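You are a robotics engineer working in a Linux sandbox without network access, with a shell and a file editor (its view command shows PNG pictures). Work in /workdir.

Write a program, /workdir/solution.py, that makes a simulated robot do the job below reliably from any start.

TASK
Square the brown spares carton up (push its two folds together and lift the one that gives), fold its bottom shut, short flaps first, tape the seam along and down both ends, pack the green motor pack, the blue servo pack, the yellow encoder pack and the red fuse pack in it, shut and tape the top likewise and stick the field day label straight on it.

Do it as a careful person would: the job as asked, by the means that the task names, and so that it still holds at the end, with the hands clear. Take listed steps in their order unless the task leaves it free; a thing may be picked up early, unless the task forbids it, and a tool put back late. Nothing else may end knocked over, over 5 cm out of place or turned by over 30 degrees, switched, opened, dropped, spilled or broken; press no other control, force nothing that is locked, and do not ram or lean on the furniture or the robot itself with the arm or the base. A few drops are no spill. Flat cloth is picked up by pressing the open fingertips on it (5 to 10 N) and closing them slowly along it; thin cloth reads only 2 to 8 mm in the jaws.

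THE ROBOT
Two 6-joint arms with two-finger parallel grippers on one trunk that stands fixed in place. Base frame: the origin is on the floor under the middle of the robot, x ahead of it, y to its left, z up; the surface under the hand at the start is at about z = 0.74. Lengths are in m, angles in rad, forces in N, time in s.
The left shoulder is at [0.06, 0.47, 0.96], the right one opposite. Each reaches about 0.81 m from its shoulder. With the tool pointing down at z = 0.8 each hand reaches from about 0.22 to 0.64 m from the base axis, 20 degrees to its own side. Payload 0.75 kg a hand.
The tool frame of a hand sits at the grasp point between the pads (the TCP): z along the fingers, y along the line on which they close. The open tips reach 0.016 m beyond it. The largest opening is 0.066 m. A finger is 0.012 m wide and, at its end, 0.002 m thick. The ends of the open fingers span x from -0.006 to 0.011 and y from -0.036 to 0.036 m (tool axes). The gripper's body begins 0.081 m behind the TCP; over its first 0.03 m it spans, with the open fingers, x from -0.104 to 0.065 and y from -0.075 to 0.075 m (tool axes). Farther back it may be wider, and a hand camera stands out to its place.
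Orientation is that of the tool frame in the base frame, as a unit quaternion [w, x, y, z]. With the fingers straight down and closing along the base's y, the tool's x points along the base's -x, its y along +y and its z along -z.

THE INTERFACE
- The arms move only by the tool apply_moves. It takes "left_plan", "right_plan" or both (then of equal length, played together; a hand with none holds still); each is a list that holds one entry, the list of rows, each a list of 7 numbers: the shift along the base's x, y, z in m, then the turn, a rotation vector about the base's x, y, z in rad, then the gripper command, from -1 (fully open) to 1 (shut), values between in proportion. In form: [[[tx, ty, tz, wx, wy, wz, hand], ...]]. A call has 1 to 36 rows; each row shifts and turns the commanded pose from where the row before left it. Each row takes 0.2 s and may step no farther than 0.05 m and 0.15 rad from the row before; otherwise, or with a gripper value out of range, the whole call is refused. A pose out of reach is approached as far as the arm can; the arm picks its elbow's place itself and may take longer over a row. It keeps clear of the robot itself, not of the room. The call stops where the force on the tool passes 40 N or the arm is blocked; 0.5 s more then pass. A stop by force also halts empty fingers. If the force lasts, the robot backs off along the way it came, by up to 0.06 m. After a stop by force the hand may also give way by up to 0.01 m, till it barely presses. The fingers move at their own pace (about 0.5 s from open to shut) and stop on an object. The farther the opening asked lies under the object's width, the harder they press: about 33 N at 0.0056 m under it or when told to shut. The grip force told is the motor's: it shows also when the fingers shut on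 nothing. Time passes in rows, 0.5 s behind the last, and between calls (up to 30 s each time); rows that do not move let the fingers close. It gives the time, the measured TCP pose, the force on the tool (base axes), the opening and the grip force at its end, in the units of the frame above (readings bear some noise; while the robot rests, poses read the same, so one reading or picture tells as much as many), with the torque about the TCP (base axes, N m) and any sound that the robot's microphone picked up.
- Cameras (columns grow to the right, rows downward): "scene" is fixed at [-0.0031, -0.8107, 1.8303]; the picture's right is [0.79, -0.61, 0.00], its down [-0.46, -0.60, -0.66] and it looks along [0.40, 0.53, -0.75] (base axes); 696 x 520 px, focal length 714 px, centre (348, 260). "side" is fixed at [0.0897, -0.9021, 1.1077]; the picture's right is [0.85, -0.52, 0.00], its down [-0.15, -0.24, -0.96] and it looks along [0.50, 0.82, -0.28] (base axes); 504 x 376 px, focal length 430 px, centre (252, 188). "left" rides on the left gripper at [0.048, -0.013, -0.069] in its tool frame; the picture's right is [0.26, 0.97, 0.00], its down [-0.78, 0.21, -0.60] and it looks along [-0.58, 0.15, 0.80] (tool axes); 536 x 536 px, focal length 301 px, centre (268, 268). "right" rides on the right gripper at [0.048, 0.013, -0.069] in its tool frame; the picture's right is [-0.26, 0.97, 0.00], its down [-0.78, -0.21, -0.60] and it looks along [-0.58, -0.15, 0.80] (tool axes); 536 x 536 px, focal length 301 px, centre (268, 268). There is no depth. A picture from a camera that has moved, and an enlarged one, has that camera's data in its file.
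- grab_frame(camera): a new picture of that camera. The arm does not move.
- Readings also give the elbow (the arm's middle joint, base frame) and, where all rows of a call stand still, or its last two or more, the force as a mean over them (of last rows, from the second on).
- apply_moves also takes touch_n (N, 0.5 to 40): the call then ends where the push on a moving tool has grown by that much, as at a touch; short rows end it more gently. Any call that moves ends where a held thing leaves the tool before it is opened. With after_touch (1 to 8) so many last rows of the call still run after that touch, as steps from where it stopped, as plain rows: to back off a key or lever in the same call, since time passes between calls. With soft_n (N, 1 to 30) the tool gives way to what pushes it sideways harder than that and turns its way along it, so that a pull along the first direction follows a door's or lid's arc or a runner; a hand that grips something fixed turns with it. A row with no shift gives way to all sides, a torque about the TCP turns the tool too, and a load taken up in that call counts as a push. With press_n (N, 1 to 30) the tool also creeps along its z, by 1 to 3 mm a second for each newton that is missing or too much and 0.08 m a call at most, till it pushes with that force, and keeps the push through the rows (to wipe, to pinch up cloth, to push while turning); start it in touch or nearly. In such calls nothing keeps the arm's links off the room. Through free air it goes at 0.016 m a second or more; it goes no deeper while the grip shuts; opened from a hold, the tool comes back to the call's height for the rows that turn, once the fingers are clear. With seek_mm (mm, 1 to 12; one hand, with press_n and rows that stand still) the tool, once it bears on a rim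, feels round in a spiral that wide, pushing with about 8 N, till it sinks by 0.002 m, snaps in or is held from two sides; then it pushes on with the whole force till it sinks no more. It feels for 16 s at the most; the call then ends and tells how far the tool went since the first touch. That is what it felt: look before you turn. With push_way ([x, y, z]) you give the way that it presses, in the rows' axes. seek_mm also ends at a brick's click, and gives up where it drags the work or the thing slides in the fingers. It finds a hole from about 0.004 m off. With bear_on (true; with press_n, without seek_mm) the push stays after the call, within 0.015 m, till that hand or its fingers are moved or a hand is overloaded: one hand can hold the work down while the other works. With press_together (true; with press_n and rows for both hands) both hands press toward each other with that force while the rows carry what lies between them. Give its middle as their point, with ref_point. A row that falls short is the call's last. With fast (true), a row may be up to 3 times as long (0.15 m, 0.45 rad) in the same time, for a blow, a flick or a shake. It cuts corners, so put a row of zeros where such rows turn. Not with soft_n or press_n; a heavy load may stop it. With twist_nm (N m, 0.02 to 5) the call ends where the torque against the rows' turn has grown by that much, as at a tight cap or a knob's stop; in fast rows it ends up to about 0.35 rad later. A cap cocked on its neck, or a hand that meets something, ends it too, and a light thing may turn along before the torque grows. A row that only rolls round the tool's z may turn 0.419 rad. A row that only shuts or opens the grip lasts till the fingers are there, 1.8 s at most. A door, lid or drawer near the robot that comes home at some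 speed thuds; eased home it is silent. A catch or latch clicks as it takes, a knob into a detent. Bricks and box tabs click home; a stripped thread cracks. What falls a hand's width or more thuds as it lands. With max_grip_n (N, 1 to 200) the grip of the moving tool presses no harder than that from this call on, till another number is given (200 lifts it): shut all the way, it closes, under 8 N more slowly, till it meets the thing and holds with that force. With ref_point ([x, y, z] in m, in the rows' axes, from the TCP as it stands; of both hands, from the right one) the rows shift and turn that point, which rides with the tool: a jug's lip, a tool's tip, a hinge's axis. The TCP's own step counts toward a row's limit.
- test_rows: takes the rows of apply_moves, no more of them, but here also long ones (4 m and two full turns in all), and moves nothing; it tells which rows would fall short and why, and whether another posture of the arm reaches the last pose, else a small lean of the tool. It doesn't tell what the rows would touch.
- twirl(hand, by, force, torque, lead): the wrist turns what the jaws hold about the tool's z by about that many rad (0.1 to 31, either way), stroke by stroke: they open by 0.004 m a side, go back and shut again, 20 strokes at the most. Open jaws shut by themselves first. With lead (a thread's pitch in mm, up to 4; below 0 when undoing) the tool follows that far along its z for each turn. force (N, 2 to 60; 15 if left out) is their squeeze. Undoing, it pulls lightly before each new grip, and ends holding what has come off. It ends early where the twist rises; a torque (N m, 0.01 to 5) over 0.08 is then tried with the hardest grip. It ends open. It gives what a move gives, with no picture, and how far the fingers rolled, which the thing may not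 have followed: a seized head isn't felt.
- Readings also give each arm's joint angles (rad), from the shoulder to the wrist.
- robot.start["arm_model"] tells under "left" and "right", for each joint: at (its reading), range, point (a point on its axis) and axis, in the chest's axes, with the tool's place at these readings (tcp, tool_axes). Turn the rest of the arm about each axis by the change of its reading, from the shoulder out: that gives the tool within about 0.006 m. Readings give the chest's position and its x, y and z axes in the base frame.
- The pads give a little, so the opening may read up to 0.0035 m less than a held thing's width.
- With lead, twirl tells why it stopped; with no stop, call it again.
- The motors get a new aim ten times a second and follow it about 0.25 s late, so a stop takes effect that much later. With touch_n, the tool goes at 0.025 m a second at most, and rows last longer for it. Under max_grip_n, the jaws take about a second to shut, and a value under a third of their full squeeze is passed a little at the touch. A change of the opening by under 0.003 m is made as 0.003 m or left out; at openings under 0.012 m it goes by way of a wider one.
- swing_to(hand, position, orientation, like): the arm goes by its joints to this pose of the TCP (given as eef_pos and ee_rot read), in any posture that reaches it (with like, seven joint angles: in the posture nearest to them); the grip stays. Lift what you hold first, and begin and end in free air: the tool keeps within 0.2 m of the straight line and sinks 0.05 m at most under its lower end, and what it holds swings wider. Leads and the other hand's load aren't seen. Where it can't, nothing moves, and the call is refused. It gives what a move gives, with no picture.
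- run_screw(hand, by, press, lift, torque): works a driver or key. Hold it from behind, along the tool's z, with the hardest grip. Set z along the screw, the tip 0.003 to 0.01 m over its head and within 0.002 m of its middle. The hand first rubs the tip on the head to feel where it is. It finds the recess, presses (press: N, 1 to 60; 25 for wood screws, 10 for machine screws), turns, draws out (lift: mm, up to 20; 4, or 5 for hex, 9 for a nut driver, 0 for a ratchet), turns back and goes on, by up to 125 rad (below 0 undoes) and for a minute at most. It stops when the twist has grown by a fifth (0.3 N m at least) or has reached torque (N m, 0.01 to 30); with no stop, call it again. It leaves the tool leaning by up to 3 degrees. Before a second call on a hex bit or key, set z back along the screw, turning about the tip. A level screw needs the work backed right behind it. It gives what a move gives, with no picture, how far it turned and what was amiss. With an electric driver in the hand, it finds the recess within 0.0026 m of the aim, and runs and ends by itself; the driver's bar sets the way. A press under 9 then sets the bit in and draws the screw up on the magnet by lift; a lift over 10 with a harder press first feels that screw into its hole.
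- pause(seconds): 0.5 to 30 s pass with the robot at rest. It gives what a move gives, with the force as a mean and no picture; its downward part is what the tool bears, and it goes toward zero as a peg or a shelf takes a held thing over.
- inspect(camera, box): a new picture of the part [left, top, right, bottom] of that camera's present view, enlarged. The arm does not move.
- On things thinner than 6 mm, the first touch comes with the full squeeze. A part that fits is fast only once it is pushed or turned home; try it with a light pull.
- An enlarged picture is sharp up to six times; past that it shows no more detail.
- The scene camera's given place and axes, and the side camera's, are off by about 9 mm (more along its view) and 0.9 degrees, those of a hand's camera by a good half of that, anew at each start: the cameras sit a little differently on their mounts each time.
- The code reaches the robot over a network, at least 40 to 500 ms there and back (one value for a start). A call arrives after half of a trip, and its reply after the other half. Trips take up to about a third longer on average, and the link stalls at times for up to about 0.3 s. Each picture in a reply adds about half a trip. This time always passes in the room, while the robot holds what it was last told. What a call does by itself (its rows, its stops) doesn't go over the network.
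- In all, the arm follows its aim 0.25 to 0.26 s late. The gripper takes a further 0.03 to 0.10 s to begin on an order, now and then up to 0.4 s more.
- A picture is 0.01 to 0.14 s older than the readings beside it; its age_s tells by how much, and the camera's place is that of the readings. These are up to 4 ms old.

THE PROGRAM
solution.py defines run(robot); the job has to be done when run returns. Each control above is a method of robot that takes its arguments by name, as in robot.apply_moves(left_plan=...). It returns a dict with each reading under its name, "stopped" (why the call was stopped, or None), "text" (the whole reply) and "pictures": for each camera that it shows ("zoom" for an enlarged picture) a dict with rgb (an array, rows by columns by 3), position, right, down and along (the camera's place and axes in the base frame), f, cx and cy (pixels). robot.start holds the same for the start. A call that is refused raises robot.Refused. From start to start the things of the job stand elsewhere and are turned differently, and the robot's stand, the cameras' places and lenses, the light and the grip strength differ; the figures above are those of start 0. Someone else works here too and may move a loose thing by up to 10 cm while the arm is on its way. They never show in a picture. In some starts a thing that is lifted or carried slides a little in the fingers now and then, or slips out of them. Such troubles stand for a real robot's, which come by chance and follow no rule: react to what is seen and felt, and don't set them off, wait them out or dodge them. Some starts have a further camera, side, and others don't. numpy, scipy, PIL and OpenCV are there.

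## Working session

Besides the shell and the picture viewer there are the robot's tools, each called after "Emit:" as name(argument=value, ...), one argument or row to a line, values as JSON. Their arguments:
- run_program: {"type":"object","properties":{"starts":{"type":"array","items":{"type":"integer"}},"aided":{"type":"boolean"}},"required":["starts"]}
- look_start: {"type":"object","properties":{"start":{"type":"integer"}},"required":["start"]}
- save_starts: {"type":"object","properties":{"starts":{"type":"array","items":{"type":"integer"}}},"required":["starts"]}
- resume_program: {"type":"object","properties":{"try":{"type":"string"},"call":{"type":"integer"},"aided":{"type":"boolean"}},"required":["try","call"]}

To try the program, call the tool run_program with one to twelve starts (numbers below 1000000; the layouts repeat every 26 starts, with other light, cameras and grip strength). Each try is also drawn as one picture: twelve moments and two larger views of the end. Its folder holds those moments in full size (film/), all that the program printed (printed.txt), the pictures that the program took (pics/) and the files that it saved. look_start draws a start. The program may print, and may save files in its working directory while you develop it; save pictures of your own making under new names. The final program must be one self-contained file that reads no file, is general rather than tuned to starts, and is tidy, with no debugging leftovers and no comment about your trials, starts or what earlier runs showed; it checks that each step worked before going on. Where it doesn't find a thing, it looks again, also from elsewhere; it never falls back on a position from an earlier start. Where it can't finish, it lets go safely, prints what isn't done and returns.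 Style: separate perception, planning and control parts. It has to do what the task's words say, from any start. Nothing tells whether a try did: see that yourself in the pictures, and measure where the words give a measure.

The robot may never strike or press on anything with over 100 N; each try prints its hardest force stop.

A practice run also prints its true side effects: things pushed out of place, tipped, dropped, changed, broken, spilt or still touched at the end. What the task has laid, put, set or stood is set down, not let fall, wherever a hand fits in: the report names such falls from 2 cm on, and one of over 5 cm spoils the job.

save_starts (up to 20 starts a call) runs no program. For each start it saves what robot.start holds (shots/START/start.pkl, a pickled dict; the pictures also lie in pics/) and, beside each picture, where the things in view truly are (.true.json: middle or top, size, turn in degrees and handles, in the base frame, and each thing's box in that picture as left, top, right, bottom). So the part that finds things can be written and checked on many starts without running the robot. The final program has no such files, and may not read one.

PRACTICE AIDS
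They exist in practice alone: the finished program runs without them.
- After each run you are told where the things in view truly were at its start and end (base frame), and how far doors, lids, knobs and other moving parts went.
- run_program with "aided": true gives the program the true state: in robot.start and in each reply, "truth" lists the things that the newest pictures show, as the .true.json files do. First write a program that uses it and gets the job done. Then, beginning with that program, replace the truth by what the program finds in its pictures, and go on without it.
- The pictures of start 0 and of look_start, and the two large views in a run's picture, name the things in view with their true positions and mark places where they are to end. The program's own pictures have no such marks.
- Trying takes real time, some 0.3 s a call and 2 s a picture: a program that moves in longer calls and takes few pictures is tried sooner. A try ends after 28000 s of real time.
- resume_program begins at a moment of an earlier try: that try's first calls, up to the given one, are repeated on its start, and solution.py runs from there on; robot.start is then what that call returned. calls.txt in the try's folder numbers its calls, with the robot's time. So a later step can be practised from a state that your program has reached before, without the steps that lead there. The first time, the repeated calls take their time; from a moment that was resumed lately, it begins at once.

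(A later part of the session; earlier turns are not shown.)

```bash
cd /workdir; cat src/g_rig.py src/h_hands.py
```

```text
# ======================================================================
# Control: moving the arms
# ======================================================================

ROW_TIME = 0.2


class Arm:
    """One arm: turns true tool poses into commands that make up for its offsets, sag and friction."""

    def __init__(self, side, start):
        self.side = side
        self.model = ArmModel(start["arm_model"][side], np.array(start["chest position"], float))
        self.offsets = np.zeros(6)  # true joint angles less the readings
        self.jaws = -1.0
        self.weight, self.balance = 0.0, np.zeros(3)  # of what it holds, in the tool frame
        self.update(start)
        self.hold()

    def update(self, reply):
        w, x, y, z = reply[self.side + "_ee_rot"]
        self.reported = Pose(reply[self.side + "_eef_pos"], Rotation.from_quat([x, y, z, w]).as_matrix())
        self.read = np.array(reply[self.side + "_joint angles"], float)[self.model.used]
        self.force = np.array(reply[self.side + "_ft_force"], float)
        self.gap = float(reply[self.side + "_finger_gap"])

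    def correct(self, offsets):
        self.offsets = offsets
        self.model.limits = self.model.ranges + np.column_stack([np.maximum(offsets, 0), np.minimum(offsets, 0)])

    @property
    def q(self):
        return self.read + self.offsets

    @property
    def pose(self):
        return self.model.chain(self.q)[0]

    def hold(self):
        """Take over the robot's own state after a stop: it aims at where it stands."""
        self.aim, self.sent, self.wanted = self.pose, self.reported, self.read
        self.lead, self.trim = np.zeros(6), np.zeros(6)

    def track(self, poses):
        track = self.model.follow(poses, self.q)
        if track is None or self.model.room(track) < 0:
            raise Trouble("a move of the %s arm is out of reach" % self.side)
        return track

    def bearing_load(self, pose, q):
        """The joint angles to aim at for the hand to be at a pose, whose true joint angles are q."""
        return q - self.offsets + self.model.give(q, pose.pushing(Z * self.weight, pose(self.balance)).load)

    def row(self, pose, q):
        wanted = self.bearing_load(pose, q) + self.trim
        self.lead = np.clip(self.lead + 10 * (wanted - self.wanted), -JOINT_FRICTION, JOINT_FRICTION)
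        command = self.model.chain(wanted + self.lead)[0]
        step = np.r_[command.p - self.sent.p, to_rotvec(command.R @ self.sent.R.T)]
        step[:3] *= min(1.0, 0.0495 / max(norm(step[:3]), 1e-9))
        step[3:] *= min(1.0, 0.149 / max(norm(step[3:]), 1e-9))
        self.sent = Pose(self.sent.p + step[:3], from_rotvec(step[3:]) @ self.sent.R)
        self.aim, self.wanted = pose, wanted
        return [float(v) for v in step] + [self.jaws]

    @property
    def aimed(self):
        return self.track([self.aim])[0]


class Rig:
    """Both arms. Goals are true tool poses, given as {side: pose or list of poses}."""

    def __init__(self, robot):
        self.robot = robot
        self.arms = {s: Arm(s, robot.start) for s in SIDES}

    def __getitem__(self, side):
        return self.arms[side]

    def note(self, reply, sides):
        """Take in the reply to a call in which these hands took part."""
        for arm in self.arms.values():
            arm.update(reply)
        if reply["stopped"]:
            for side in sides:
                self[side].hold()
            raise Trouble(reply["stopped"])
        return reply

    def jump(self, side, q):
        """Let the robot go to these near joint angles by its own way; its aim is known from then on."""
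        arm = self[side]
        aim = arm.model.chain(q)[0]
        wanted, like = arm.bearing_load(aim, q), np.zeros(7)
        like[arm.model.used] = wanted
        command = arm.model.chain(wanted)[0]
        x, y, z, w = Rotation.from_matrix(command.R).as_quat()
        self.note(self.robot.swing_to(hand=side, position=command.p.tolist(), orientation=[w, x, y, z], like=like.tolist()),
                  [side])
        arm.hold()
        arm.aim, arm.sent, arm.wanted = aim, command, wanted

    def take_over(self, side):
        self.jump(side, self[side].q)

    def play(self, paths):
        """Send each hand's poses, one a row."""
        tracks = {s: list(zip(poses, self[s].track(poses))) for s, poses in paths.items()}
        for first in range(0, max(len(t) for t in tracks.values()), 36):
            plans = {s + "_plan": [[self[s].row(*step) for step in t[first:first + 36]]] for s, t in tracks.items()}
            if "out of reach" in self.note(self.robot.apply_moves(**plans), tracks)["text"]:
                for side in tracks:
                    self.take_over(side)
                raise Trouble("a move fell short")

    def go(self, paths, speed=0.15, spin=0.6):
        """Move through waypoints along straight lines; the hands reach their n-th waypoints together."""
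        paths = {s: [self[s].aim] + (p if isinstance(p, list) else [p]) for s, p in paths.items()}
        legs = max(len(p) for p in paths.values()) - 1
        paths = {s: p + [p[-1]] * (legs + 1 - len(p)) for s, p in paths.items()}
        steps = {s: [] for s in paths}
        for i in range(legs):
            seconds = 0.0
            for s, p in paths.items():
                distance, angle = p[i].gap(p[i + 1])
                seconds = max(seconds, distance / speed, angle / spin, norm(p[i + 1].load - p[i].load) / 12)
                if distance > 0.05:
                    self[s].trim = np.zeros(6)
            rows = max(1, math.ceil(seconds / ROW_TIME - 1e-6))
            for s, p in paths.items():
                steps[s] += [p[i].toward(p[i + 1], k / rows) for k in range(1, rows + 1)]
        self.play(steps)

    def set_jaws(self, side, gap):
        jaws = float(np.clip(1 - 2 * gap / MAX_GAP, -1, 1))
        if jaws != self[side].jaws:
            self[side].jaws = jaws
            self.play({side: [self[side].aim]})

    def settle(self, sides, tolerance=0.0015, tries=2):
        """In free air, bring the hands onto their aims by making up for what the joints still miss."""
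        for _ in range(tries):
            late = [self[s] for s in sides if self[s].pose.gap(self[s].aim)[0] > tolerance]
            for arm in late:
                arm.trim = arm.trim + np.clip(arm.aimed - arm.q, -0.03, 0.03)
            if late:
                self.play({arm.side: [arm.aim] for arm in late})

    def swing(self, goals, speed=0.22, spin=0.7):
        """Go to joint angles. The robot's own planner takes a wrist through its straight posture."""
        starts, rows = {}, 0
        for side, goal in goals.items():
            arm = self[side]
            arm.trim = np.zeros(6)
            stops = arm.model.stops(arm.aimed, goal)
            if len(stops) > 2:
                self.swing({side: stops[1]}, speed, spin)
                self.jump(side, stops[2])
            starts[side] = arm.aimed
            probe = [arm.model.chain(q)[0] for q in np.linspace(starts[side], goal, 13)]
            seconds = 12 * max(max(np.divide(a.gap(b), (speed, spin))) for a, b in zip(probe, probe[1:]))
            rows = max(rows, math.ceil(seconds / ROW_TIME - 0.01))
        if rows:
            self.play({s: [self[s].model.chain(q)[0] for q in np.linspace(starts[s], goals[s], rows + 1)[1:]] for s in goals})

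    def pause(self, seconds):
        self.note(self.robot.pause(seconds=seconds), SIDES)


class Eyes:
    """Takes pictures and places them with the calibration."""

    def __init__(self, robot, rig):
        self.robot, self.rig = robot, rig
        self.calibration = Calibration({side: rig[side].model for side in SIDES})
        self.gains = {}

    def view(self, camera):
        return View(self.robot.grab_frame(camera=camera)["pictures"][camera], camera, self.rig.arms.get(camera))

    def read(self, view, hiding=None):
        """The view as a sight, without what lies behind the hiding balls."""
        self.calibration.place(view)
        if hiding is not None:
            view.cover(hiding)
        return Sight(view, self.gains[view.camera])

    def calibrate(self, views):
        if self.calibration.fit(views) > 0.003:
            raise Trouble("the pictures don't agree well enough to calibrate the arms")
        for camera in Calibration.CAMERAS:
            self.gains[camera] = white_balance([view for view in views if view.camera == camera])
        for side in SIDES:
            self.rig[side].correct(self.calibration.offsets(side))
            self.rig.take_over(side)
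        return [self.read(view) for view in views]


def part(move, first, last=None):
    """Some of a move's waypoints."""
    return {side: path[first:last] for side, path in move.paths.items()}


class Hands:
    """Takes the hands about the room on clear ways."""

    def __init__(self, rig, planner):
        self.rig, self.planner = rig, planner
        self.held = dict.fromkeys(SIDES)  # balls that cover what each hand holds, in its tool frame

    def balls(self, side):
        return self.planner.balls(side, [self.rig[side].aim], self.rig[side].gap, self.held[side])

    def travel(self, side, path, gap=None, other_stays=False):
        """Bring a hand to the start of a path, in the posture that suits all of it. The other hand makes way."""
        arm, held = self.rig[side], self.held[side]
        margin, goal = arm.model.rate(path, arm.aimed)
        if margin < -0.2:
            raise Trouble("a move of the %s arm is out of reach" % side)
        widest = arm.gap if gap is None or held is not None else max(arm.gap, gap)

        def route():
            return self.planner.route(side, arm.aimed, goal, widest, held, self.balls(OTHER[side]))

        if np.abs(goal - arm.aimed).max() > 0.002:
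            if not other_stays and (apart(self.planner.balls(side, along(path), widest, held), self.balls(OTHER[side])) < 0.05
                                    or not self.planner.can(route)):
                self.rest(OTHER[side])
            for q in route():
                self.rig.swing({side: q}, spin=0.7 if held is None else 0.4)
        if gap is not None and held is None:
            self.rig.set_jaws(side, gap)

    def begin(self, move):
        for k, (side, path) in enumerate(move.paths.items()):
            there = self.rig[side].aim.gap(path[0])[0] < 0.02
            self.travel(side, path, move.gap, k > 0 or there and len(move.paths) > 1)

    def rest(self, side):
        self.travel(side, [self.planner.home(side)], other_stays=True)

    def hold(self, side, thing=None, grip=None, weight=0.0, balance=(0, 0, 0)):
        """Note what a hand holds from now on: a thing in its own frame, and the hand's pose in that frame."""
        arm = self.rig[side]
        self.held[side] = None if thing is None else swept(outline(thing), [grip.inv()])
        arm.weight, arm.balance = weight, np.zeros(3) if thing is None else grip.inv()(balance)

    def withdraw(self, side):
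        """Draw a hand out of whatever it is doing: a little back, and up."""
        arm = self.rig[side]
        here = arm.pose
        inward = unit((arm.model.shoulder - here.p) * (1, 1, 0))
        rise = max(SAFE_LEVEL - 0.05 - here.p[2], 0)
        for height, back in ((rise, 0), (rise, 0.04), (rise / 2, 0.04), (0, 0)) if rise else ():
            drawn = here.shifted(-here.R[:, 2] * 0.025)
            path = [here, drawn, drawn.shifted(Z * height + inward * back)]
            if self.planner.can(arm.track, along(path)):
                self.rig.go({side: path}, speed=0.08)
                break
        self.rig.take_over(side)


class Scout:
    """Keeps the planner's world up to date by looking at it."""

    def __init__(self, eyes, hands):
        self.eyes, self.hands, self.rig, self.planner = eyes, hands, hands.rig, hands.planner
        self.fallen = {}  # the points of the table over which things have left a hand

    def sights(self, cameras):
        """Pictures from where the cameras are now."""
        return [self.eyes.read(self.eyes.view(camera), np.concatenate(
            [self.hands.balls(side) for side in SIDES if side != camera])) for camera in cameras]

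    def look(self, target, sides, distance, around=0, slant=35):
        """Pictures of a target by those of these hands that get to see it, from their shoulders' side or so far round."""
        sights = []
        for side in sides:
            view = side, target, distance, bearing(self.rig[side].model.shoulder - target) + rad(around), slant
            if self.hands.held[side] is None and self.planner.can(self.planner.watch, *view):
                self.hands.begin(self.planner.watch(*view))
                sights += self.sights([side])
        return sights

    def look_at_end(self, side):
        """A picture of the end of the carton that is toward a hand, and of its top."""
        carton = self.planner.world.things["carton"]
        target = carton.frame((0, SIGN[side] * END, carton.top - 0.01))
        self.hands.begin(self.planner.watch(side, target, 0.24, bearing(target - carton.frame.p), 45))
        return self.sights([side])[0]

    def look_inside(self, name):
        """Find the open carton anew from right above, and a pack if it is in there."""
        world = self.planner.world
        sights = [sight for around in (70, -20)
                  for sight in self.look(world.things["carton"].frame(Z * 0.05), ["right"], 0.29, around, 12)]
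        carton = self.locate("carton", sights=sights)
        tops = [block.corners()[:, 2].max() for block in world.packed.values()]
        block = find_pack(sights, name, TABLE + vec(FLOOR, *tops))
        return block if block and carton.holds(block) else None

    def sweep(self):
        """Pictures of the whole table."""
        sights = []
        for side, y in (("left", 0.4), ("left", 0.2), ("left", 0), ("right", -0.1), ("right", -0.35), ("right", -0.6)):
            for x, around in ((0.36, 25), (0.54, -25)):
                sights += self.look(vec(x, y, TABLE), [side], 0.36, around)
        return sights + self.sights(["scene"])

    def survey(self):
        """Calibrate the arms and the cameras, and find everything."""
        rig, views = self.rig, []
        for side in SIDES:
            rig.take_over(side)
            rig.set_jaws(side, MAX_GAP)
        for k, poses in enumerate(zip(*(surveying(side, rig[side].model.shoulder) for side in SIDES))):
            rig.swing({side: rig[side].model.rate([pose], rig[side].aimed)[1] for side, pose in zip(SIDES, poses)})
            views += [self.eyes.view(camera) for camera in SIDES + ("scene",) * (k in (0, len(SURVEY) - 1))]
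        sights = self.eyes.calibrate(views)
        if self.chart(sights):
            missing = self.chart(sights + self.sweep())
            if missing:
                raise Trouble("not to be seen: " + ", ".join(TITLES[name] for name in missing))

    def chart(self, sights):
        """Make the world from these pictures; returns the names of the things that they don't show."""
        things = {name: thing for name in COLOURS if (thing := self.find(sights, name))}
        edge = table_edge(sights)
        known = [block for thing in things.values() for block in thing.blocks()]
        self.planner.world = World(edge, things, clutter(sights, edge, known))
        return [name for name in COLOURS if name not in things]

    @staticmethod
    def find(sights, name, guess=None):
        if name in PACKS:
            return find_pack(sights, name)
        if name != "carton":
            return find_gun(sights) if name == "gun" else find_feeder(sights)
        if guess is None:
            return find_flat_carton(sights)
        return find_sleeve(sights, guess) if isinstance(guess, Sleeve) else find_carton(sights, guess)

    def locate(self, name, sides=None, sights=()):
        """Find a thing anew: in the pictures given, then from near where it was, then all over the table."""
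        things, sights = self.planner.world.things, list(sights)
        target = self.fallen.pop(name, middle(things[name]))
        sides = sides or (SIDES if name == "carton" else ["left" if target[1] > -0.03 else "right"])
        distance = 0.4 if name == "carton" else 0.3
        looks = [functools.partial(self.look, target, sides, distance + more, around)
                 for more, around in ((0, 0), (0.06, 50), (0.06, -50))]
        if name == "gun":
            looks[0] = lambda: self.look(target, sides, 0.38, 45, 25) + self.look(target, sides, distance)
        for look in [list] * bool(sights) + looks + [self.sweep]:
            sights += look()
            thing = sights and self.find(sights, name, things[name])
            if name in PACKS and isinstance(things["carton"], Carton):
                if things["carton"].holds(thing) if thing else look is looks[0]:
                    thing = self.look_inside(name)
            if thing:
                things[name] = thing
                return thing
        raise Trouble("the %s is not to be seen" % TITLES[name])

    def stays(self, name, sides):
        """Whether a thing that these hands have come to is where it was taken to be. If not, it is found anew."""
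        before = self.planner.world.things[name]
        sights = self.sights([side for side in sides if self.hands.held[side] is None])
        if name not in PACKS and shown_in_place(sights + self.sights(["scene"]), COLOURS[name], before):
            return True
        now = self.locate(name, sights=sights if name in PACKS else ())
        return norm(middle(now) - middle(before)) < 0.015
```

```bash
cd /workdir; cat src/j_job.py
```

```text
# ======================================================================
# Control: the job
# ======================================================================


class Job:
    """The steps of the job. Each one checks its result, and can be begun again after trouble."""

    def __init__(self, robot):
        self.troubles = (Trouble, robot.Refused)
        self.rig = Rig(robot)
        self.planner = Planner({side: self.rig[side].model for side in SIDES}, None)
        self.hands = Hands(self.rig, self.planner)
        self.eyes = Eyes(robot, self.rig)
        self.scout = Scout(self.eyes, self.hands)
        self.work = None  # the frame in which the carton is best worked on
        self.in_hand = None  # the name of what a hand holds, with its grasp
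        self.gun_place = None
        self.tries = 0  # how often the present step has been begun before

    @property
    def things(self):
        return self.planner.world.things

    @property
    def carton(self):
        return self.things["carton"]

    def steps(self):
        return [("finding the things", self.scout.survey),
                ("making room", self.make_room),
                ("squaring the carton up", self.square),
                ("standing it bottom up", self.stand),
                ("folding its bottom shut", self.fold),
                ("taping its bottom", self.tape),
                ("turning it over", self.turn_over),
                ("opening its top wide", self.spread),
                *[("packing the " + TITLES[name], functools.partial(self.pack, name)) for name in PACKS],
                ("folding its top shut", self.fold),
                ("taping its top", self.tape),
                ("sticking the label on", self.label),
                ("clearing the hands", self.finish)]

    def attempt(self, words, step):
        for self.tries in range(5):
            try:
                step()
                return True
            except self.troubles as trouble:
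                print("Trouble in %s: %s." % (words, trouble))
                self.recover()
        return False

    def recover(self):
        """Draw the hands clear, and set down what they hold."""
        actions = [functools.partial(self.hands.withdraw, side) for side in SIDES]
        if self.in_hand:
            name, grasp = self.in_hand
            if self.rig[grasp.side].gap < (0.01 if name == "gun" else grasp.block.size[1] - 0.0045):
                self.scout.fallen[name] = vec(*self.rig[grasp.side].pose.p[:2], TABLE)
                self.let_go(grasp.side)
            else:
                actions.append(self.return_gun if name == "gun" else lambda: self.put(name, grasp, grasp.block))
        for action in actions:
            try:
                action()
            except self.troubles as trouble:
                print("Trouble in drawing clear: %s." % trouble)

    def let_go(self, side):
        self.hands.hold(side)
        self.in_hand = self.planner.world.lifted = None

    def approach(self, name, plan):
        """Bring the hands to the start of the move that plan() gives for a thing, seeing that it still lies there."""
        for _ in range(4):
            move, before = plan(), self.things[name]
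            self.hands.begin(move)
            if self.scout.stays(name, list(move.paths)):
                if self.things[name] is not before:
                    move = plan()
                    self.hands.begin(move)
                return move
        raise Trouble("the %s doesn't stay put" % TITLES[name])

    def reach(self, paths, speed=0.15):
        """Go along paths in free air, and make sure to be at their ends."""
        self.rig.go(paths, speed)
        self.rig.settle(list(paths))
        self.expect(paths, 0.008, "a hand is held up on its way")

    def expect(self, sides, tolerance, complaint):
        if any(self.rig[side].pose.gap(self.rig[side].aim)[0] > tolerance for side in sides):
            raise Trouble(complaint)

    def finish(self):
        for side in SIDES:
            self.hands.rest(side)

    # ---- the packs

    def take(self, name, side, stowing=False):
        grasp = self.approach(name, lambda: self.planner.grasp(name, side, self.things[name], stowing))
        self.reach(part(grasp, 1, 2))
        self.rig.go(part(grasp, 2), 0.06)
        self.expect([side], 0.008, "the hand doesn't get down to the " + TITLES[name])
        self.rig.set_jaws(side, min(grasp.block.size[:2]) - 0.008)
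        misses = np.abs(self.rig[side].gap - 0.001 - grasp.block.size[:2])
        if misses.min() > 0.006:
            self.rig.set_jaws(side, grasp.gap)
            raise Trouble("the jaws missed the " + TITLES[name])
        if misses[0] < misses[1] - 0.003:
            grasp = grasp._replace(block=Block(grasp.block.pose, grasp.block.size[[1, 0, 2]]))
        beyond = grasp.block.pose.inv()(self.rig[side].pose.p) - grasp.grip.p
        grasp = grasp._replace(grip=grasp.grip.shifted(X * beyond))
        self.hands.hold(side, Block(Pose(), grasp.block.size), grasp.grip)
        self.in_hand = name, grasp
        self.planner.world.lifted = name
        self.rig.go({side: grasp.paths[side][1::-1]}, 0.1)
        return grasp

    def lower(self, grasp, path):
        """Set a held pack down along a path, and leave it. It touches down early if it has slid in the jaws."""
        side = grasp.side
        self.hands.travel(side, path)
        self.reach({side: path[1]}, 0.1)
        self.rig.go({side: path[2].pushing(-Z)}, 0.04)
        self.expect([side], 0.024, "the pack doesn't get down to its place")
        self.rig.go({side: path[2].shifted(Z * max(self.rig[side].pose.p[2] - path[2].p[2] - 0.004, 0))})
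        self.rig.set_jaws(side, grasp.block.size[1] + 0.009)
        self.let_go(side)
        self.rig.go({side: path[1::-1]}, 0.1)

    def put(self, name, grasp, block):
        self.lower(grasp, descent(block.pose * grasp.grip))
        self.things[name] = block
        self.scout.locate(name, sights=self.scout.sights([grasp.side]))

    def hand_over(self, name, side):
        grasp = self.take(name, side)
        self.put(name, grasp, self.planner.handing_over(name, grasp))

    def park(self, traffic):
        """Move the packs that are in the way."""
        planner = self.planner
        for _ in range(12):
            names = [name for name in PACKS if planner.in_the_way(name, traffic, self.work)]
            if not names:
                return
            name, side = planner.first_to_move(names)
            if side == "right":
                self.hand_over(name, side)
            else:
                grasp = self.take(name, side)
                self.put(name, grasp, planner.parking(name, grasp, traffic))
        raise Trouble("the packs can't be got out of the way")

    def stow(self, name, shift):
        """Put a pack in its place in the carton, aiming so far off along the seam; returns the sizes of all in there."""
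        def plan():
            release = stowed(self.carton, name, sizes)[0].shifted(shift * self.carton.frame.R[:, 1])
            return Move({"right": descent(release * grasp.grip, 0.16)}, 0)

        planner = self.planner
        if not planner.can(planner.grasp, name, "right", self.things[name], True):
            self.hand_over(name, "left")
        grasp = self.take(name, "right", True)
        sizes = {other: block.size for other, block in {**planner.world.packed, name: grasp.block}.items()}
        self.lower(grasp, self.approach("carton", plan).paths["right"])
        self.things[name] = Block(stowed(self.carton, name, sizes)[1].pose, sizes[name])
        return sizes

    def pack(self, name):
        """Stow a pack, and do it again till it lies where the short flaps will pass it."""
        shift = 0.0
        for _ in range(3):
            sizes = self.stow(name, shift)
            block = self.things[name] = self.scout.look_inside(name) or self.scout.locate(name)
            lying = Block(self.carton.frame.inv() * block.pose, block.size)
            if stowed(self.carton, name, sizes)[1].distance(block.corners()).max() < 0:
                del self.things[name]
                self.planner.world.packed[name] = lying
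                return
            shift -= 0.6 * float(np.clip(lying.pose.p[1], -0.01, 0.01))
        raise Trouble("the %s doesn't lie in its place" % TITLES[name])

    # ---- the carton

    def make_room(self):
        """Clear the packs away, and drag the flat carton to where both hands can square it up."""
        planner = self.planner
        self.work = self.work or planner.work_place()
        for _ in range(8):
            way = planner.way(self.carton, planner.squaring_place(self.carton))
            self.park(planner.traffic(way, self.work))
            if len(way) == 1:
                return
            move = self.approach("carton", lambda: planner.drag(self.carton, way[1]))
            self.rig.go(part(move, 1, 2))
            self.rig.go(part(move, 2, -2), 0.05, 0.25)
            self.rig.go(part(move, -2))
            self.things["carton"] = way[1]
            self.scout.locate("carton")
        raise Trouble("the flat carton doesn't get to its place")

    def square(self):
        if self.scout.locate("carton").angle < rad(86):
            self.raise_walls((0.001, 0.004, -0.002)[self.tries % 3])
            if self.scout.locate("carton").angle < rad(86):
                raise Trouble("the carton doesn't stay square")

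    def raise_walls(self, above):
        """Push the two folds together so that the right one rises, and bend the walls on past square till they stay."""
        def push(forces, speed):
            """Push with these forces at these angles; returns how far apart the fingertips then are."""
            rig.go({"left": [at_fold(left, "left", STOP_AT_FOLD, 0, inward=force / 3, down=3) for force in forces.values()],
                    "right": [at_rising_fold(right, rise, force, above=above) for rise, force in forces.items()]}, speed)
            return norm(rig["left"].pose(TIP) - rig["right"].pose(TIP))

        def rising(low, high):
            return {rise: force for rise, force in FOLD_PUSH.items() if low < rise <= high}

        rig = self.rig
        self.approach("carton", lambda: Move(squaring(self.carton.frame), 0))
        frame, angle = self.carton.frame, math.degrees(self.carton.angle if self.carton.angle > rad(20) else FLAT)
        rig.go({side: at_fold(frame, side, x, 0.015) for side, x in BESIDE_FOLDS.items()})
        rig.go({side: at_fold(frame, side, x, 0, down=2) for side, x in BESIDE_FOLDS.items()}, 0.03)
        left, right = (frame.shifted(Z * (rig[side].pose(TIP)[2] - TABLE)) for side in SIDES)
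        rig.go({"left": at_fold(left, "left", BESIDE_FOLDS["left"], 0.004)})
        self.reach({"left": at_fold(left, "left", STOP_AT_FOLD, 0.004),
                    "right": at_rising_fold(right, angle, outside=0.015, above=above)}, 0.05)
        rig.go({"left": at_fold(left, "left", STOP_AT_FOLD, 0, down=3)}, 0.03)
        span = push({angle: 3, **rising(angle, 2)}, 0.04)
        if angle < 20 and span - push(rising(2, 30), 0.02) < 0.005:
            push({2: 6, angle: 0}, 0.04)
            raise Trouble("the fold doesn't give")
        push(rising(max(angle, 30), 90) or {90: 3}, 0.045)
        rig.go({"right": at_rising_fold(right, 90, 2, 8)})
        rig.go({"left": leaving_fold(left)})
        rig.go({"right": [at_rising_fold(right, rise, 2, 8) for rise in OVERBEND]}, 0.06)
        rig.pause(8)
        rig.go({"right": [at_rising_fold(right, rise, above=0.004) for rise in OVERBEND[::-1]]
                + [at_rising_fold(right, 88, above=0.03), at_rising_fold(right, 88, above=0.08)]}, 0.06)
        self.things["carton"] = Sleeve(frame, rad(88))

    def carry(self, goal, axis, rolls):
        """Take the carton between both hands, and set it down as the goal with their line on this axis."""
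        rig = self.rig
        move = self.approach("carton", lambda: self.planner.carry(clamp_axis(self.carton), axis, rolls)[0])
        self.reach(part(move, 1, 2))
        rig.go(part(move, 2, 4), 0.05)
        if abs(norm(rig["left"].pose(TIP) - rig["right"].pose(TIP)) - 2 * END) > 0.015:
            raise Trouble("the hands haven't got the carton between them")
        rig.go(part(move, 4, -3), 0.06, 0.4)
        rig.go(part(move, -3, -2), 0.04)
        rig.go(part(move, -2), 0.1)
        self.things["carton"] = goal
        self.scout.locate("carton")

    def slide(self, frame):
        goal = self.carton.moved(frame)
        self.carry(goal, clamp_axis(goal), (0,))

    def arrange(self, least=1.0):
        """Slide the carton back to its work place if it has strayed."""
        for slack in (least, least + 0.5, least + 1):
            distance, angle = self.carton.frame.gap(self.work)
            if distance > 0.015 * slack or angle > rad(5 * slack):
                self.slide(self.work)

    def stand(self):
        if isinstance(self.carton, Sleeve):
            self.carry(Carton(self.work, True, (0, 0, 0, 0)), self.work.shifted(Z * (FLAP + TALL / 2)), (90,))

    def turn_over(self):
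        if self.carton.inverted:
            self.arrange()
            goal = Carton(self.work, False, (0, 0, 0, 0))
            self.carry(goal, clamp_axis(goal), (180, -180))

    def bend(self, bending, seconds, tolerance, flaps, rest):
        """Bend two flaps, giving up where they jam, and hold them for a while; returns their angles as they then rest."""
        self.arrange(1 if self.tries else 1.7)
        move = self.approach("carton", lambda: self.planner.on_flaps(bending, self.carton))
        self.reach(part(move, 1, 2))
        last = len(move.paths["left"]) - 3
        for k in range(2, last, 2):
            self.rig.go(part(move, k, min(k + 2, last)), 0.045)
            self.expect(SIDES, tolerance, "a flap jams")
        self.rig.pause(seconds)
        self.rig.go(part(move, last), 0.08)
        angles = np.degrees(self.carton.flaps)
        angles[flaps] = rest
        self.things["carton"] = self.carton.folded(*angles)
        return np.degrees(self.scout.locate("carton").flaps[flaps])

    def spread(self):
        rest = -STAY * spread_angle(self.carton)
        if self.scout.locate("carton").flaps[LONG_FLAPS].max() > rad(-30):
            if self.bend(spreading, 3, 0.03, LONG_FLAPS, rest).max() > rest + 26:
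                raise Trouble("a long flap doesn't stay out")

    def fold(self):
        self.spread()
        if self.bend(folding_short, 10, 0.018, SHORT_FLAPS, 90).min() < 60:
            raise Trouble("a short flap doesn't stay down")
        if self.bend(folding_long, 8, 0.025, LONG_FLAPS, 48).min() < 28:
            raise Trouble("a long flap doesn't stay down")

    # ---- the tape

    def set_gun_right(self):
        """See that the gun lies so that it can be taken; after a fall it may not."""
        rig, planner = self.rig, self.planner
        for _ in range(4):
            gun = self.scout.locate("gun")
            self.gun_place = self.gun_place or gun.frame
            if gun.up > 0 and planner.can(planner.gun_grasp):
                return
            move = self.approach("gun", lambda: planner.gun_hoisting(self.gun_place))
            self.reach(part(move, 1, 3))
            rig.set_jaws("right", gun.handle.size[1 if self.things["gun"].up else 2])
            rig.go(part(move, 3, -1), 0.06, 0.3)
            rig.set_jaws("right", move.gap)
            rig.go(part(move, -1))
            self.things["gun"] = Gun(self.gun_place)
        raise Trouble("the tape gun doesn't lie so that it can be taken")

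    def take_gun(self):
        self.set_gun_right()
        grasp = self.approach("gun", self.planner.gun_grasp)
        self.reach(part(grasp, 1, 2))
        self.rig.go(part(grasp, 2), 0.05)
        self.rig.set_jaws("right", 0)
        if abs(self.rig["right"].gap - self.things["gun"].handle.size[1]) > 0.0045:
            self.rig.set_jaws("right", grasp.gap)
            raise Trouble("the jaws missed the tape gun")
        self.hold_gun(grasp)
        self.rig.go({"right": grasp.paths["right"][1::-1]}, 0.08)
        self.hold_gun(grasp._replace(grip=sagged(grasp.grip, 0.5)))

    def hold_gun(self, grasp):
        self.hands.hold("right", Gun(Pose()), grasp.grip, GUN_WEIGHT, GUN_BALANCE)
        self.in_hand = "gun", grasp
        self.planner.world.lifted = "gun"

    def sight_gun(self):
        """See how the gun lies in the hand, which the left hand faces."""
        hand, grasp = self.rig["right"].pose, self.in_hand[1]
        gun = find_held_gun([self.eyes.read(self.eyes.view(camera)) for camera in ("left", "scene")],
                            Gun(hand * grasp.grip.inv()))
        if gun is None:
            raise Trouble("the tape gun is not to be seen in the hand")
        self.hold_gun(grasp._replace(grip=gun.frame.inv() * hand))

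    def return_gun(self):
        move = self.planner.gun_return(self.gun_place, self.in_hand[1].grip)
        path = move.paths["right"]
        self.hands.begin(move)
        self.reach({"right": path[1]})
        self.rig.go({"right": path[2]}, 0.03)
        self.things["gun"] = Gun(move.frame)
        self.let_go("right")
        self.rig.go({"right": path[2].shifted(-Z * 0.002)})
        self.rig.set_jaws("right", move.gap)
        self.rig.go({"right": path[1::-1]}, 0.1)

    def roll(self, run, speed, spin=0.6):
        self.rig.go({"right": taping(self.carton, self.in_hand[1].grip, [run])}, speed, spin)

    def meet(self, run):
        """Press the roller on an end of the carton, and take the carton to be where the roller comes to rest."""
        arm, roller = self.rig["right"], self.in_hand[1].grip.inv()(GUN_ROLLER)
        seam = self.carton.frame.R[:, 1]
        for _ in range(3):
            self.roll(run, 0.03)
            beyond = (arm.pose(roller) - arm.aim(roller)) @ seam
            self.things["carton"] = self.carton.moved(self.carton.frame.shifted(beyond * seam))
            if abs(beyond) < 0.003:
                break

    def run_tape(self):
        """Hold the flaps shut with the left hand, and run the gun up one end, along the seam and down the other end."""
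        def plan():
            return Move({"right": taping(self.carton, self.in_hand[1].grip), "left": holding_flaps(self.carton)}, MAX_GAP)

        rig = self.rig
        self.approach("carton", plan)
        self.sight_gun()
        self.hands.begin(plan())
        holding = holding_flaps(self.carton)
        rig.go({"left": holding[1]})
        rig.go({"left": holding[2]}, 0.05)
        self.things["carton"] = self.carton.folded(90, 90, 90, 90)
        self.reach({"right": taping(self.carton, self.in_hand[1].grip, ["come"])}, 0.06)
        self.meet("meet near end")
        self.roll("climb", 0.03)
        aside = holding_aside(self.carton)
        rig.go({"left": rig["left"].aim.slack().shifted(Z * 0.03 + self.carton.frame.R[:, 1] * 0.01)}, 0.06)
        rig.set_jaws("left", 0)
        rig.go({"left": aside}, 0.06)
        self.roll("run", 0.04)
        self.roll("round", 0.02)
        rig.settle(["right"], tries=1)
        self.meet("meet far end")
        self.roll("cut", 0.02, 0.2)
        rig.go({"left": aside[0].shifted(Z * 0.05)}, 0.06)
        self.roll("leave", 0.12)

    def tape(self):
        if not self.in_hand:
            self.arrange()
            self.take_gun()
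        self.run_tape()
        self.return_gun()
        self.scout.locate("carton")
        if not all(tape_shown(self.scout.look_at_end(side), self.carton, side) for side in SIDES):
            raise Trouble("the tape doesn't run all along the seam and down both ends")

    # ---- the label

    def label(self):
        rig, planner = self.rig, self.planner
        self.scout.locate("feeder")
        goal = planner.labelling_place()
        if goal is not self.carton:
            self.slide(goal.frame)
        self.scout.locate("feeder", [planner.labelling()[0].side])
        way = self.approach("feeder", lambda: planner.labelling()[0])
        side, other = way.side, OTHER[way.side]
        self.reach(part(way, 1, 2))
        self.reach(part(way, 2, 3), 0.04)
        rig.set_jaws(side, 0)
        rig.go(part(way, 3), 0.03)
        path = laying(way.place, way.flip, way.skew)
        self.hands.travel(side, path)
        self.reach({side: path[1]}, 0.05)
        rig.go({side: path[2:4]}, 0.03)
        dabs = [dabbing(way.place, x, way.tilt) for x in (0.031, 0.005, -0.033)]
        self.hands.travel(other, [dabs[0][0].shifted(Z * 0.05)] + sum(dabs, []), 0.03, other_stays=True)
        rig.go({other: dabs[0] + dabs[1][:2]}, 0.04)
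        rig.set_jaws(side, 0.008)
        rig.go({side: path[4:]}, 0.03)
        rig.go({other: dabs[1][2:] + dabs[2] + [dabs[2][0].shifted(Z * 0.08)]}, 0.04)


def run(robot):
    job = Job(robot)
    steps = job.steps()
    for k, (words, step) in enumerate(steps):
        if not job.attempt(words, step):
            print("Not done: " + ", ".join(words for words, _ in steps[k:]) + ".")
            return
    print("The job is done.")
```

```bash
cd /workdir; cat src/y_dev.py; echo ------; cat exp/full.py; echo -----; cat exp/q5.py; echo -----; cat t45.py; echo ----; cat t44.py; echo ----; cat t43.py; echo ---; cat t25.py; echo ---; cat lib.py st.py
```

```text
# ---------------------------------------------------------------- development helpers
import pickle, json, os, glob, io, time, traceback
np.set_printoptions(precision=3, suppress=True, linewidth=170)
_G = globals()


class _P(pickle.Pickler):
    def persistent_id(self, o):
        if isinstance(o, type) and _G.get(o.__name__) is o and o.__module__ == Pose.__module__: return o.__name__
        if isinstance(o, Tap): return '@robot'


def dumps(o):
    b = io.BytesIO(); _P(b).dump(o); return b.getvalue()


def loads(b, robot=None):
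    class U(pickle.Unpickler):
        def persistent_load(self, k): return robot if k == '@robot' else _G[k]
    return U(io.BytesIO(b)).load()


class Tap:
    """Wraps the robot; logs every call and keeps the newest truth."""
    def __init__(self, robot):
        self._r = robot; self.start = robot.start; self.Refused = robot.Refused
        self.truth = {}; self.n = 0; self.k = 0; self.job = None; self.last = robot.start; self.log = open('log.txt', 'w')
        self._take(robot.start)
    def _take(self, r):
        self.fresh = set()
        for t in r.get('truth') or []:
            k = t['name'].replace('brown spares ', ''); self.truth[k] = t; self.fresh.add(k)
        if 'left_eef_pos' in r: self.last = r
    def say(self, *a):
        self.log.write('# ' + ' '.join(str(x) for x in a) + '\n'); self.log.flush()
    def __getattr__(self, name):
        f = getattr(self._r, name)
        def call(**k):
            try: r = f(**k)
            except self.Refused as e:
                self.say('REFUSED', name, e); raise
            self.n += 1; self._take(r)
            o = {a: b for a, b in k.items() if not a.endswith('_plan') and a not in ('position', 'orientation', 'like')}
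            n = [(a[0], len(b[0])) for a, b in k.items() if a.endswith('_plan')]
            who = [f.name for f in traceback.extract_stack()[:-1] if f.name not in ('play', 'go', 'run', '<module>', 'call', 'wrapped')][-3:]
            s = '%d %s %s%s t=%s %s' % (self.n, name[:5], n or '', o or '', self.last.get('time_s'), '/'.join(who))
            if r.get('stopped'): s += ' STOP=' + str(r['stopped'])
            if 'left_eef_pos' in r and name != 'grab_frame':
                for h in SIDES:
                    if self.job and (h + '_plan' in k or k.get('hand') == h or name == 'pause'):
                        a = self.job.rig[h]; q = np.array(r[h + '_joint angles'])[a.model.used] + a.offsets; m = a.model.chain(q)[0]
                        s += ' |%s p%s e%s f%s g%.0f' % (h[0], m.p, ((m.p - a.aim.p) * 1000).round().astype(int), np.round(r[h + '_ft_force']).astype(int), 1000 * r[h + '_finger_gap'])
                extra = [l for l in r['text'].split('\n') if not l.startswith(('time_s', 'left_', 'right_', 'chest', 'truth', 'left joints', 'right joints', 'stops so far')) and l.strip()]
                if extra: s += ' || ' + '; '.join(extra)[:400]
            self.log.write(s + '\n'); self.log.flush()
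            return r
        return call


def snap(tap, name, cam='scene', centre=None, size=0.5):
    """Saves a picture, enlarged about a point if one is given."""
    if centre is None:
        p = tap.grab_frame(camera=cam)['pictures'][cam]
    else:
        c = tap.cams[cam]; d = np.array(centre) - c['position']; z = d @ c['along']
        u, v = c['cx'] + c['f'] * (d @ c['right']) / z, c['cy'] + c['f'] * (d @ c['down']) / z
        W, H = 2 * c['cx'], 2 * c['cy']; w = min(W, c['f'] * size / z) / 2; h = w * H / W
        u = min(max(u, w), W - w); v = min(max(v, h), H - h)
        p = tap.inspect(camera=cam, box=[int(u - w), int(v - h), int(u + w), int(v + h)])['pictures']['zoom']
    im = np.ascontiguousarray(p['rgb'][..., ::-1]); im = (255 * (im / 255.) ** 0.75).astype(np.uint8)
    cv2.putText(im, name, (5, 20), 0, 0.7, (0, 255, 255), 2)
    cv2.imwrite('s_%03d_%s.png' % (tap.n, name), im)
    return p


fp = lambda F: '(%.3f %.3f %.1f)' % (*F.p[:2], math.degrees(F.yaw))


def describe(t):
    if isinstance(t, Sleeve): return 'sleeve%s %.0f' % (fp(t.frame), math.degrees(t.angle))
    if isinstance(t, Carton): return 'carton%s %s %s' % (fp(t.frame), 'inv' if t.inverted else 'up', np.degrees(t.flaps).round())
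    if isinstance(t, Block): return 'block%s h%.3f' % (fp(t.pose), t.size[2])
    return 'None' if t is None else fp(t.frame) + (' up%d z%s' % (t.up, t.frame.R[:, 1].round(1)) if isinstance(t, Gun) else '')


def true_carton(tap):
    T = tap.truth; s = ''
    if 'carton inside' in tap.fresh: s += ' in %s y%s t%s' % (T['carton inside']['top'], T['carton inside']['yaw'], T['carton inside'].get('tilt'))
    for k in sorted(T):
        if 'now' in T[k] and k in tap.fresh: s += ' %s=%d' % (''.join(w[0] for w in k.split()[1:3]), T[k]['now'])
    return s


def gunstate(job, tap, tag=''):
    """In-hand error of the gun from truth."""
    a = job.rig['right']; tap.grab_frame(camera='right'); t = tap.truth['red tape gun']; G = a.pose * job.in_hand[1].grip.inv()
    c, h = G.inv()(np.array(t['centre'])), G.inv()(np.array(t['handles'][0])); d = c - h
    tap.say(tag, 'gun c', (c * 1000).round(), 'pitch %.1f pry %.1f' % (math.degrees(math.atan2(d[2], d[0])), math.degrees(math.atan2(d[1], d[0]) - math.atan2(0.0173, 0.0937))), '' if 'red tape gun' in tap.fresh else 'stale')


def ends(job, tap):
    """Close pictures of both ends of the carton."""
    c = job.carton
    for side in SIDES:
        way = SIGN[side] * c.frame.R[:, 1]; target = c.frame((0, SIGN[side] * END, c.top - 0.02))
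        opts = [(0.01 * abs(sl - 55) + 0.005 * abs(a), Move({side: [watching(target, turn(Z, rad(a)) @ way, 0.24, sl)]}, MAX_GAP)) for sl in (35, 45, 55, 65) for a in (0, 20, -20, 40, -40)]
        job.hands.begin(choose(opts, job.planner.margins, 'look')); snap(tap, 'end', side)


def after(job, name, extra):
    """Runs extra() after each call of a Job method."""
    f = getattr(Job, name)
    def g(self, *a):
        r = f(self, *a); extra(); return r
    setattr(Job, name, g)


def dev_run(robot, until=None, hook=None, state=None):
    tap = Tap(robot); first = 0
    if isinstance(state, dict): state = state[int(os.getcwd().split('start')[-1])]
    if state:
        fn, = glob.glob('/workdir/runs/%s_start*/state_*_%s.pkl' % tuple(state.split(':'))) if '_' not in state else glob.glob('/workdir/runs/%s/state_*_%s.pkl' % tuple(state.split(':')))
        first, job, tap.cams, tap.n, truth, last = loads(open(fn, 'rb').read(), tap); tap.truth = {**truth, **tap.truth}; tap.last = last
        if not hasattr(job.planner.world, 'packed'): job.planner.world.packed = job.packed; first = first - (first > 4) - (first > 13)
    else:
        tap.cams = {c: {k: v for k, v in p.items() if k != 'rgb'} for c, p in robot.start['pictures'].items()}; job = Job(tap)
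    tap.job = job; _G['TAP'] = tap

    def logged(name):
        f = _G[name]
        def wrapped(sights, *a):
            if 'pack' in name: tap.say('levels', a[1:])  if a[1:] else None
            t0 = time.process_time(); r = f(sights, *a)
            tap.say(name, a[0] if a and isinstance(a[0], str) else '', describe(r) if not isinstance(r, Pose) else (r.p, np.degrees(to_rotvec(r.R))), '%.1fs' % (time.process_time() - t0),
                    ('TRUE' + true_carton(tap)) if 'carton' in name or 'sleeve' in name else '')
            if len(sights) < (20 if 'gun' in name else 8): open('f_%03d_%s.pkl' % (tap.n, name), 'wb').write(dumps(([(s.view, job.eyes.gains[s.view.camera]) for s in sights], a, r)))
            return r
        _G[name] = wrapped
    for name in [n for n in _G if n.startswith('find_')]: logged(name)
    init = Trouble.__init__
    def trouble(self, *a):
        Exception.__init__(self, *a)
        if 'choose' not in [f.name for f in traceback.extract_stack()[-2:]]: tap.say('TROUBLE', *a)
    Trouble.__init__ = trouble
    now = [first]
    def dump():
        last = {k: v for k, v in tap.last.items() if k in ('time_s',)}
        open('state_%02d_%d.pkl' % (now[0], tap.n), 'wb').write(dumps((now[0], job, tap.cams, tap.n, tap.truth, last)))
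    approach = Job.approach
    def dumping(self, *a):
        if not glob.glob('state_*_%d.pkl' % tap.n): dump()
        return approach(self, *a)
    Job.approach = dumping
    if hook and hook(job, tap): return job
    for i, (words, step) in enumerate(job.steps()):
        if i < first: continue
        now[0] = i
        for f in glob.glob('state_*_%d.pkl' % tap.n): os.remove(f)
        dump()
        if i == until: print('until', tap.n, tap.last['time_s']); return job
        tap.say('STEP', i, words, tap.n)
        if not job.attempt(words, step): print('FAILED at', i, tap.n); return job
    print('done', tap.n, tap.last['time_s'])
    return job
------
def hook(job,tap):
    after(job,'meet',lambda: tap.say('met',describe(job.carton),job.rig['right'].force))
    for n in ('bend','finish','carry'): after(job,n,lambda: snap(tap,'c','scene',job.carton.frame((0,0,0.1)),0.5))
    f=Scout.look_at_end
    def g(self,side):
        s=f(self,side); cv2.imwrite('s_%03d_end.png'%tap.n,s.view.rgb[...,::-1]); return s
    Scout.look_at_end=g
    r=Job.recover; n=[0]
    def rec(self):
        snap(tap,'fail','scene'); n[0]+=1
        if n[0]>5: raise SystemExit
        r(self)
    Job.recover=rec
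def run(robot):
    try: dev_run(robot, hook=hook)
    except SystemExit: pass
-----
def hook(job,tap):
    rig=job.rig; st=int(os.getcwd().split('start')[-1])
    job.scout.survey(); job.work=job.planner.work_place(); job.things['flat']=job.things['carton']; job.things['carton']=Carton(job.work,True,np.radians((90,90,50,50)))
    def tell(tag):
        snap(tap,tag,'right' if tag[0] in 'rt' else 'scene',None if tag[0] in 'rt' else vec(0.47,-0.6,0.9),0.75); t=tap.truth['red tape gun']; tap.say(tag,'TRUE',t['centre'],t['handles'],t.get('yaw'),t.get('tilt'))
    go=Rig.go
    def mygo(self,paths,speed=0.15,spin=0.6):
        if spin==0.3:
            for a,b in ((0,1),(1,2),(2,4),(4,6),(6,8),(8,9)): go(self,{'right':paths['right'][a:b]},speed,spin); tell('h%d'%b)
        else: go(self,paths,speed,spin)
    Rig.go=mygo
    for k,t in enumerate((0.5,0.45,-1)):
        try:
            if t<0:
                job.set_gun_right(); P=job.gun_place*Pose(vec(0,-0.036,0),turn(X,math.pi)); 
                job.things['gun']=Gun(job.things['gun'].frame*Pose(vec(0,-0.036,0),turn(X,math.pi)))
                move=job.approach('gun',lambda: job.planner.gun_hoisting(job.gun_place)) if 0 else job.planner.gun_hoisting(job.gun_place)
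                job.hands.begin(move); job.reach(part(move,1,3)); rig.set_jaws('right',0.0185); rig.go(part(move,3,-1),0.06,0.3); rig.set_jaws('right',0.052); rig.go(part(move,-1)); tell('flipped')
                job.set_gun_right(); tell('right%d'%k); continue
            job.take_gun()
            arm=rig['right']; path=taping(job.carton,job.in_hand[1].grip); goal=arm.model.rate(path,arm.aimed)[1]
            rig.go({'right':arm.aim.shifted(Z*0.08)})
            q0=arm.aimed; P=arm.model.chain(q0+t*(goal-q0))[0]
            rig.go({'right':Pose(arm.aim.p+vec(0,0.05,0),P.R)},0.1,0.4)
            job.scout.fallen['gun']=vec(*arm.pose.p[:2],TABLE); job.let_go('right'); rig.set_jaws('right',0.06); rig.pause(1); job.hands.withdraw('right'); tell('fell%d'%k)
            job.set_gun_right(); tell('right%d'%k)
        except job.troubles as e:
            print(k,e); tell('trouble'); job.recover()
    return True
def run(robot):
    dev_run(robot, hook=hook)
-----
exec(open('st.py').read())
f=sorted(glob.glob('runs/093_start8/f_*gun.pkl'))[4]; V,a,r=loads(open(f,'rb').read()); S=[Sight(v,g) for v,g in V]; print(f,len(S))
P=likely_places(S,'red',(0.12,0.026),0.036,5); print(np.array(P))
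ims=[]
g=Gun(flat_pose(0,0,TABLE,rad(-32))*GUN_RESTS[1]); g=Gun(g.frame.shifted(vec(0.377+0.003,-0.361,0.783)-g.frame((-0.09,-0.0173,0))))
for s in best_sights(S,g.pieces(),4):
    print(s.view.camera,share([s],[g.handle.corners()],lambda s:s.evidence('red')),share([s],[g.roll()],lambda s:s.colour('orange')),share([s],[g.roll()],lambda s:s.colour('red')))
    ims.append(cv2.resize(draw(s.view.rgb.copy(),s.view,[g.handle.corners(),g.roll()]),(480,480)))
out(ims)
J=loads(open(sorted(glob.glob('runs/093_start2/state_*'))[-1],'rb').read())[1]; pl=J.planner; gun=J.things['gun']; M=pl.models['right']
for sign in (1,-1):
  for tilts in itertools.product((0,20,-20,35,-35),(-10,-25,-40)):
    p=hoisting(gun,J.gun_place,sign,tilts,M.shoulder)
    print(sign,tilts,'%.1f'%M.rate(p)[0],np.array([M.rate([q])[0] for q in p]).round(1),'%.1f'%pl.world.room(pl.balls('right',along(p),0.052),('gun','table')))
----
exec(open('lib.py').read())
for f in sorted(glob.glob('runs/092*/f_*find_gun.pkl')):
    V,a,r=loads(open(f,'rb').read()); print(f[9:22],len(V),describe(find_gun([Sight(v,g) for v,g in V])))
----
exec(open('lib.py').read())
import sys,time,re
src=open('src_091/d_see.py').read(); exec(src[src.index('def find_gun'):src.index('def find_held_gun')].replace('def find_gun','def old_gun'))
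def cmp(S,tag):
    t=time.time(); g=find_gun(S); t=time.time()-t; o=old_gun(S)
    if g is None or o is None: print(tag,describe(g),describe(o),g and g.up); return
    reel=lambda s: np.maximum(s.evidence('orange'),s.evidence('red')); near=best_sights(S,g.pieces(),6)
    print(tag,g.up,(1000*o.frame.inv()(g.frame.p)).round(1),'%.1f deg'%math.degrees(wrap(g.frame.yaw-o.frame.yaw)),'%.1fs'%t,'q %.2f %.2f'%(share(near,[g.handle.corners()],lambda s:s.evidence('red')),share(near,[g.roll()],reel)))
if sys.argv[1]=='a':
    for st in SV: cmp(sights(st),st)
else:
    for f in sorted(glob.glob('runs/*/f_*find_gun.pkl')):
        try: V,a,r=loads(open(f,'rb').read())
        except Exception as e: print(f,e); continue
        cmp([Sight(v,g) for v,g in V],f[5:22])
---
exec(open('lib.py').read())
import sys
ims=[]
for fn in sys.argv[1:]:
    f,=glob.glob('runs/%s/f_%03d_*.pkl'%(fn.split(':')[0],int(fn.split(':')[1])))[-1:]
    V,a,r=loads(open(f,'rb').read())
    for v,g in V:
        im=(255*(v.rgb/255.)**0.75).astype(np.uint8)
        if r is not None:
            for p in r.pieces()+([r.roll()] if isinstance(r,Gun) else []):
                cv2.polylines(im,[cv2.convexHull(v.project(p).round().astype(np.int32))],True,(255,0,255),1)
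        cv2.putText(im,fn.split(':')[1]+v.camera,(5,20),0,0.7,(255,255,0),2); ims.append(cv2.resize(im,(int(im.shape[1]*400/im.shape[0]),400),interpolation=cv2.INTER_AREA))
out(ims,cols=min(len(ims),4))
---
import glob,re
for f in sorted(glob.glob('/workdir/src/[a-y]_*.py')): exec(open(f).read())
def gridded(im,hx,hy,step,every=0.01,c=(0,0)):
    im=im.copy()
    for x in np.arange(math.ceil((c[0]-hx)/every)*every,c[0]+hx,every):
        u=int(round((x-c[0]+hx)/step)); cv2.line(im,(u,0),(u,8),(255,255,0),1); cv2.putText(im,'%d'%round(x*1000),(u-10,20),0,0.33,(255,255,0))
        for y in np.arange(math.ceil((c[1]-hy)/every)*every,c[1]+hy,every):
            v=int(round((hy-y+c[1])/step)); im[max(v-1,0):v+1,max(u-1,0):u+1]=(255,255,0); cv2.putText(im,'%d'%round(y*1000),(0,v+3),0,0.33,(255,255,0))
    return im
def out(ims,fn='/workdir/v/a.png',cols=None):
    H=max(i.shape[0] for i in ims); W=max(i.shape[1] for i in ims); cols=cols or len(ims)
    ims=[np.pad(i if i.ndim==3 else np.dstack([i]*3),((0,H-i.shape[0]),(0,W-i.shape[1]),(0,0))) for i in ims]; ims+=[ims[0]*0]*(-len(ims)%cols)
    cv2.imwrite(fn,np.vstack([np.hstack(ims[k:k+cols]) for k in range(0,len(ims),cols)])[...,::-1])
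def truth(st):
    T={}
    for f in glob.glob('/workdir/shots/%d/pics/*.true.json'%st):
        for t in json.load(open(f))['things']: T[t['name'].replace('brown spares ','')]=t
    return T
def start(st): return pickle.load(open('/workdir/shots/%d/start.pkl'%st,'rb'))
SH=vec(0.006,0,0)
SIZE={'green motor pack':PACKS['green'],'blue servo pack':PACKS['blue'],'yellow encoder pack':PACKS['yellow'],'red fuse pack':PACKS['red']}
from types import SimpleNamespace as NS
SV=[0,2,3,5,8,9,11,12,13,17,20,24]
def survey(st,cal=True):
    S=pickle.load(open('/workdir/runs/056_start%d/shots.pkl'%st,'rb')); s=start(st)
    V=[View(x['pic'],x['camera'],NS(read=x['read'],reported=Pose(*x['reported']),gap=0.066) if x['read'] is not None else None) for x in S]
    C=Calibration({h:Arm(h,s).model for h in SIDES})
    if cal:
        C.errors=pickle.load(open('/workdir/cal/e%d.pkl'%st,'rb'))
        for v in V: C.place(v)
    return V,C
def flat_truth(st):
    T=truth(st)['carton inside']; y=rad(T['yaw']); R=turn(Z,y)
    return Pose(vec(T['top'][0],T['top'][1],0.74)+R@vec(0.075,0.045,0)+SH,R)
def pack_truth(st,n):
    t=truth(st).get(n)
    return None if t is None else flat_pose(*t['centre'],rad(t['yaw'])).shifted(SH)
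def vis(v,P):
    u=v.project(P); ok=(u>2).all(-1)&(u<np.array(v.rgb.shape[1::-1])-3).all(-1)&(v.pose.inv()(P)[...,2]>0.02); ui=u[ok].round().astype(int); ok2=v.clear[ui[:,1],ui[:,0]]>0
    return v.rgb[ui[ok2,1],ui[ok2,0]].astype(float)

def sights(st):
    V,C=survey(st); g={c:white_balance([v for v in V if v.camera==c]) for c in C.CAMERAS}
    return [Sight(v,g[v.camera]) for v in V]
def draw(im,v,pieces,col=(255,0,255)):
    for p in pieces:
        if (v.pose.inv()(p)[:,2]>0.01).all(): cv2.polylines(im,[cv2.convexHull((v.project(p)*16).astype(np.int32))],True,col,1,cv2.LINE_AA,4)
    return im
exec(open('lib.py').read())
import sys,time
class Refused(Exception): pass
def state(s):
    fn,=glob.glob('/workdir/runs/%s/state_*_%s.pkl'%tuple(s.split(':')))
    return loads(open(fn,'rb').read())[1]
```

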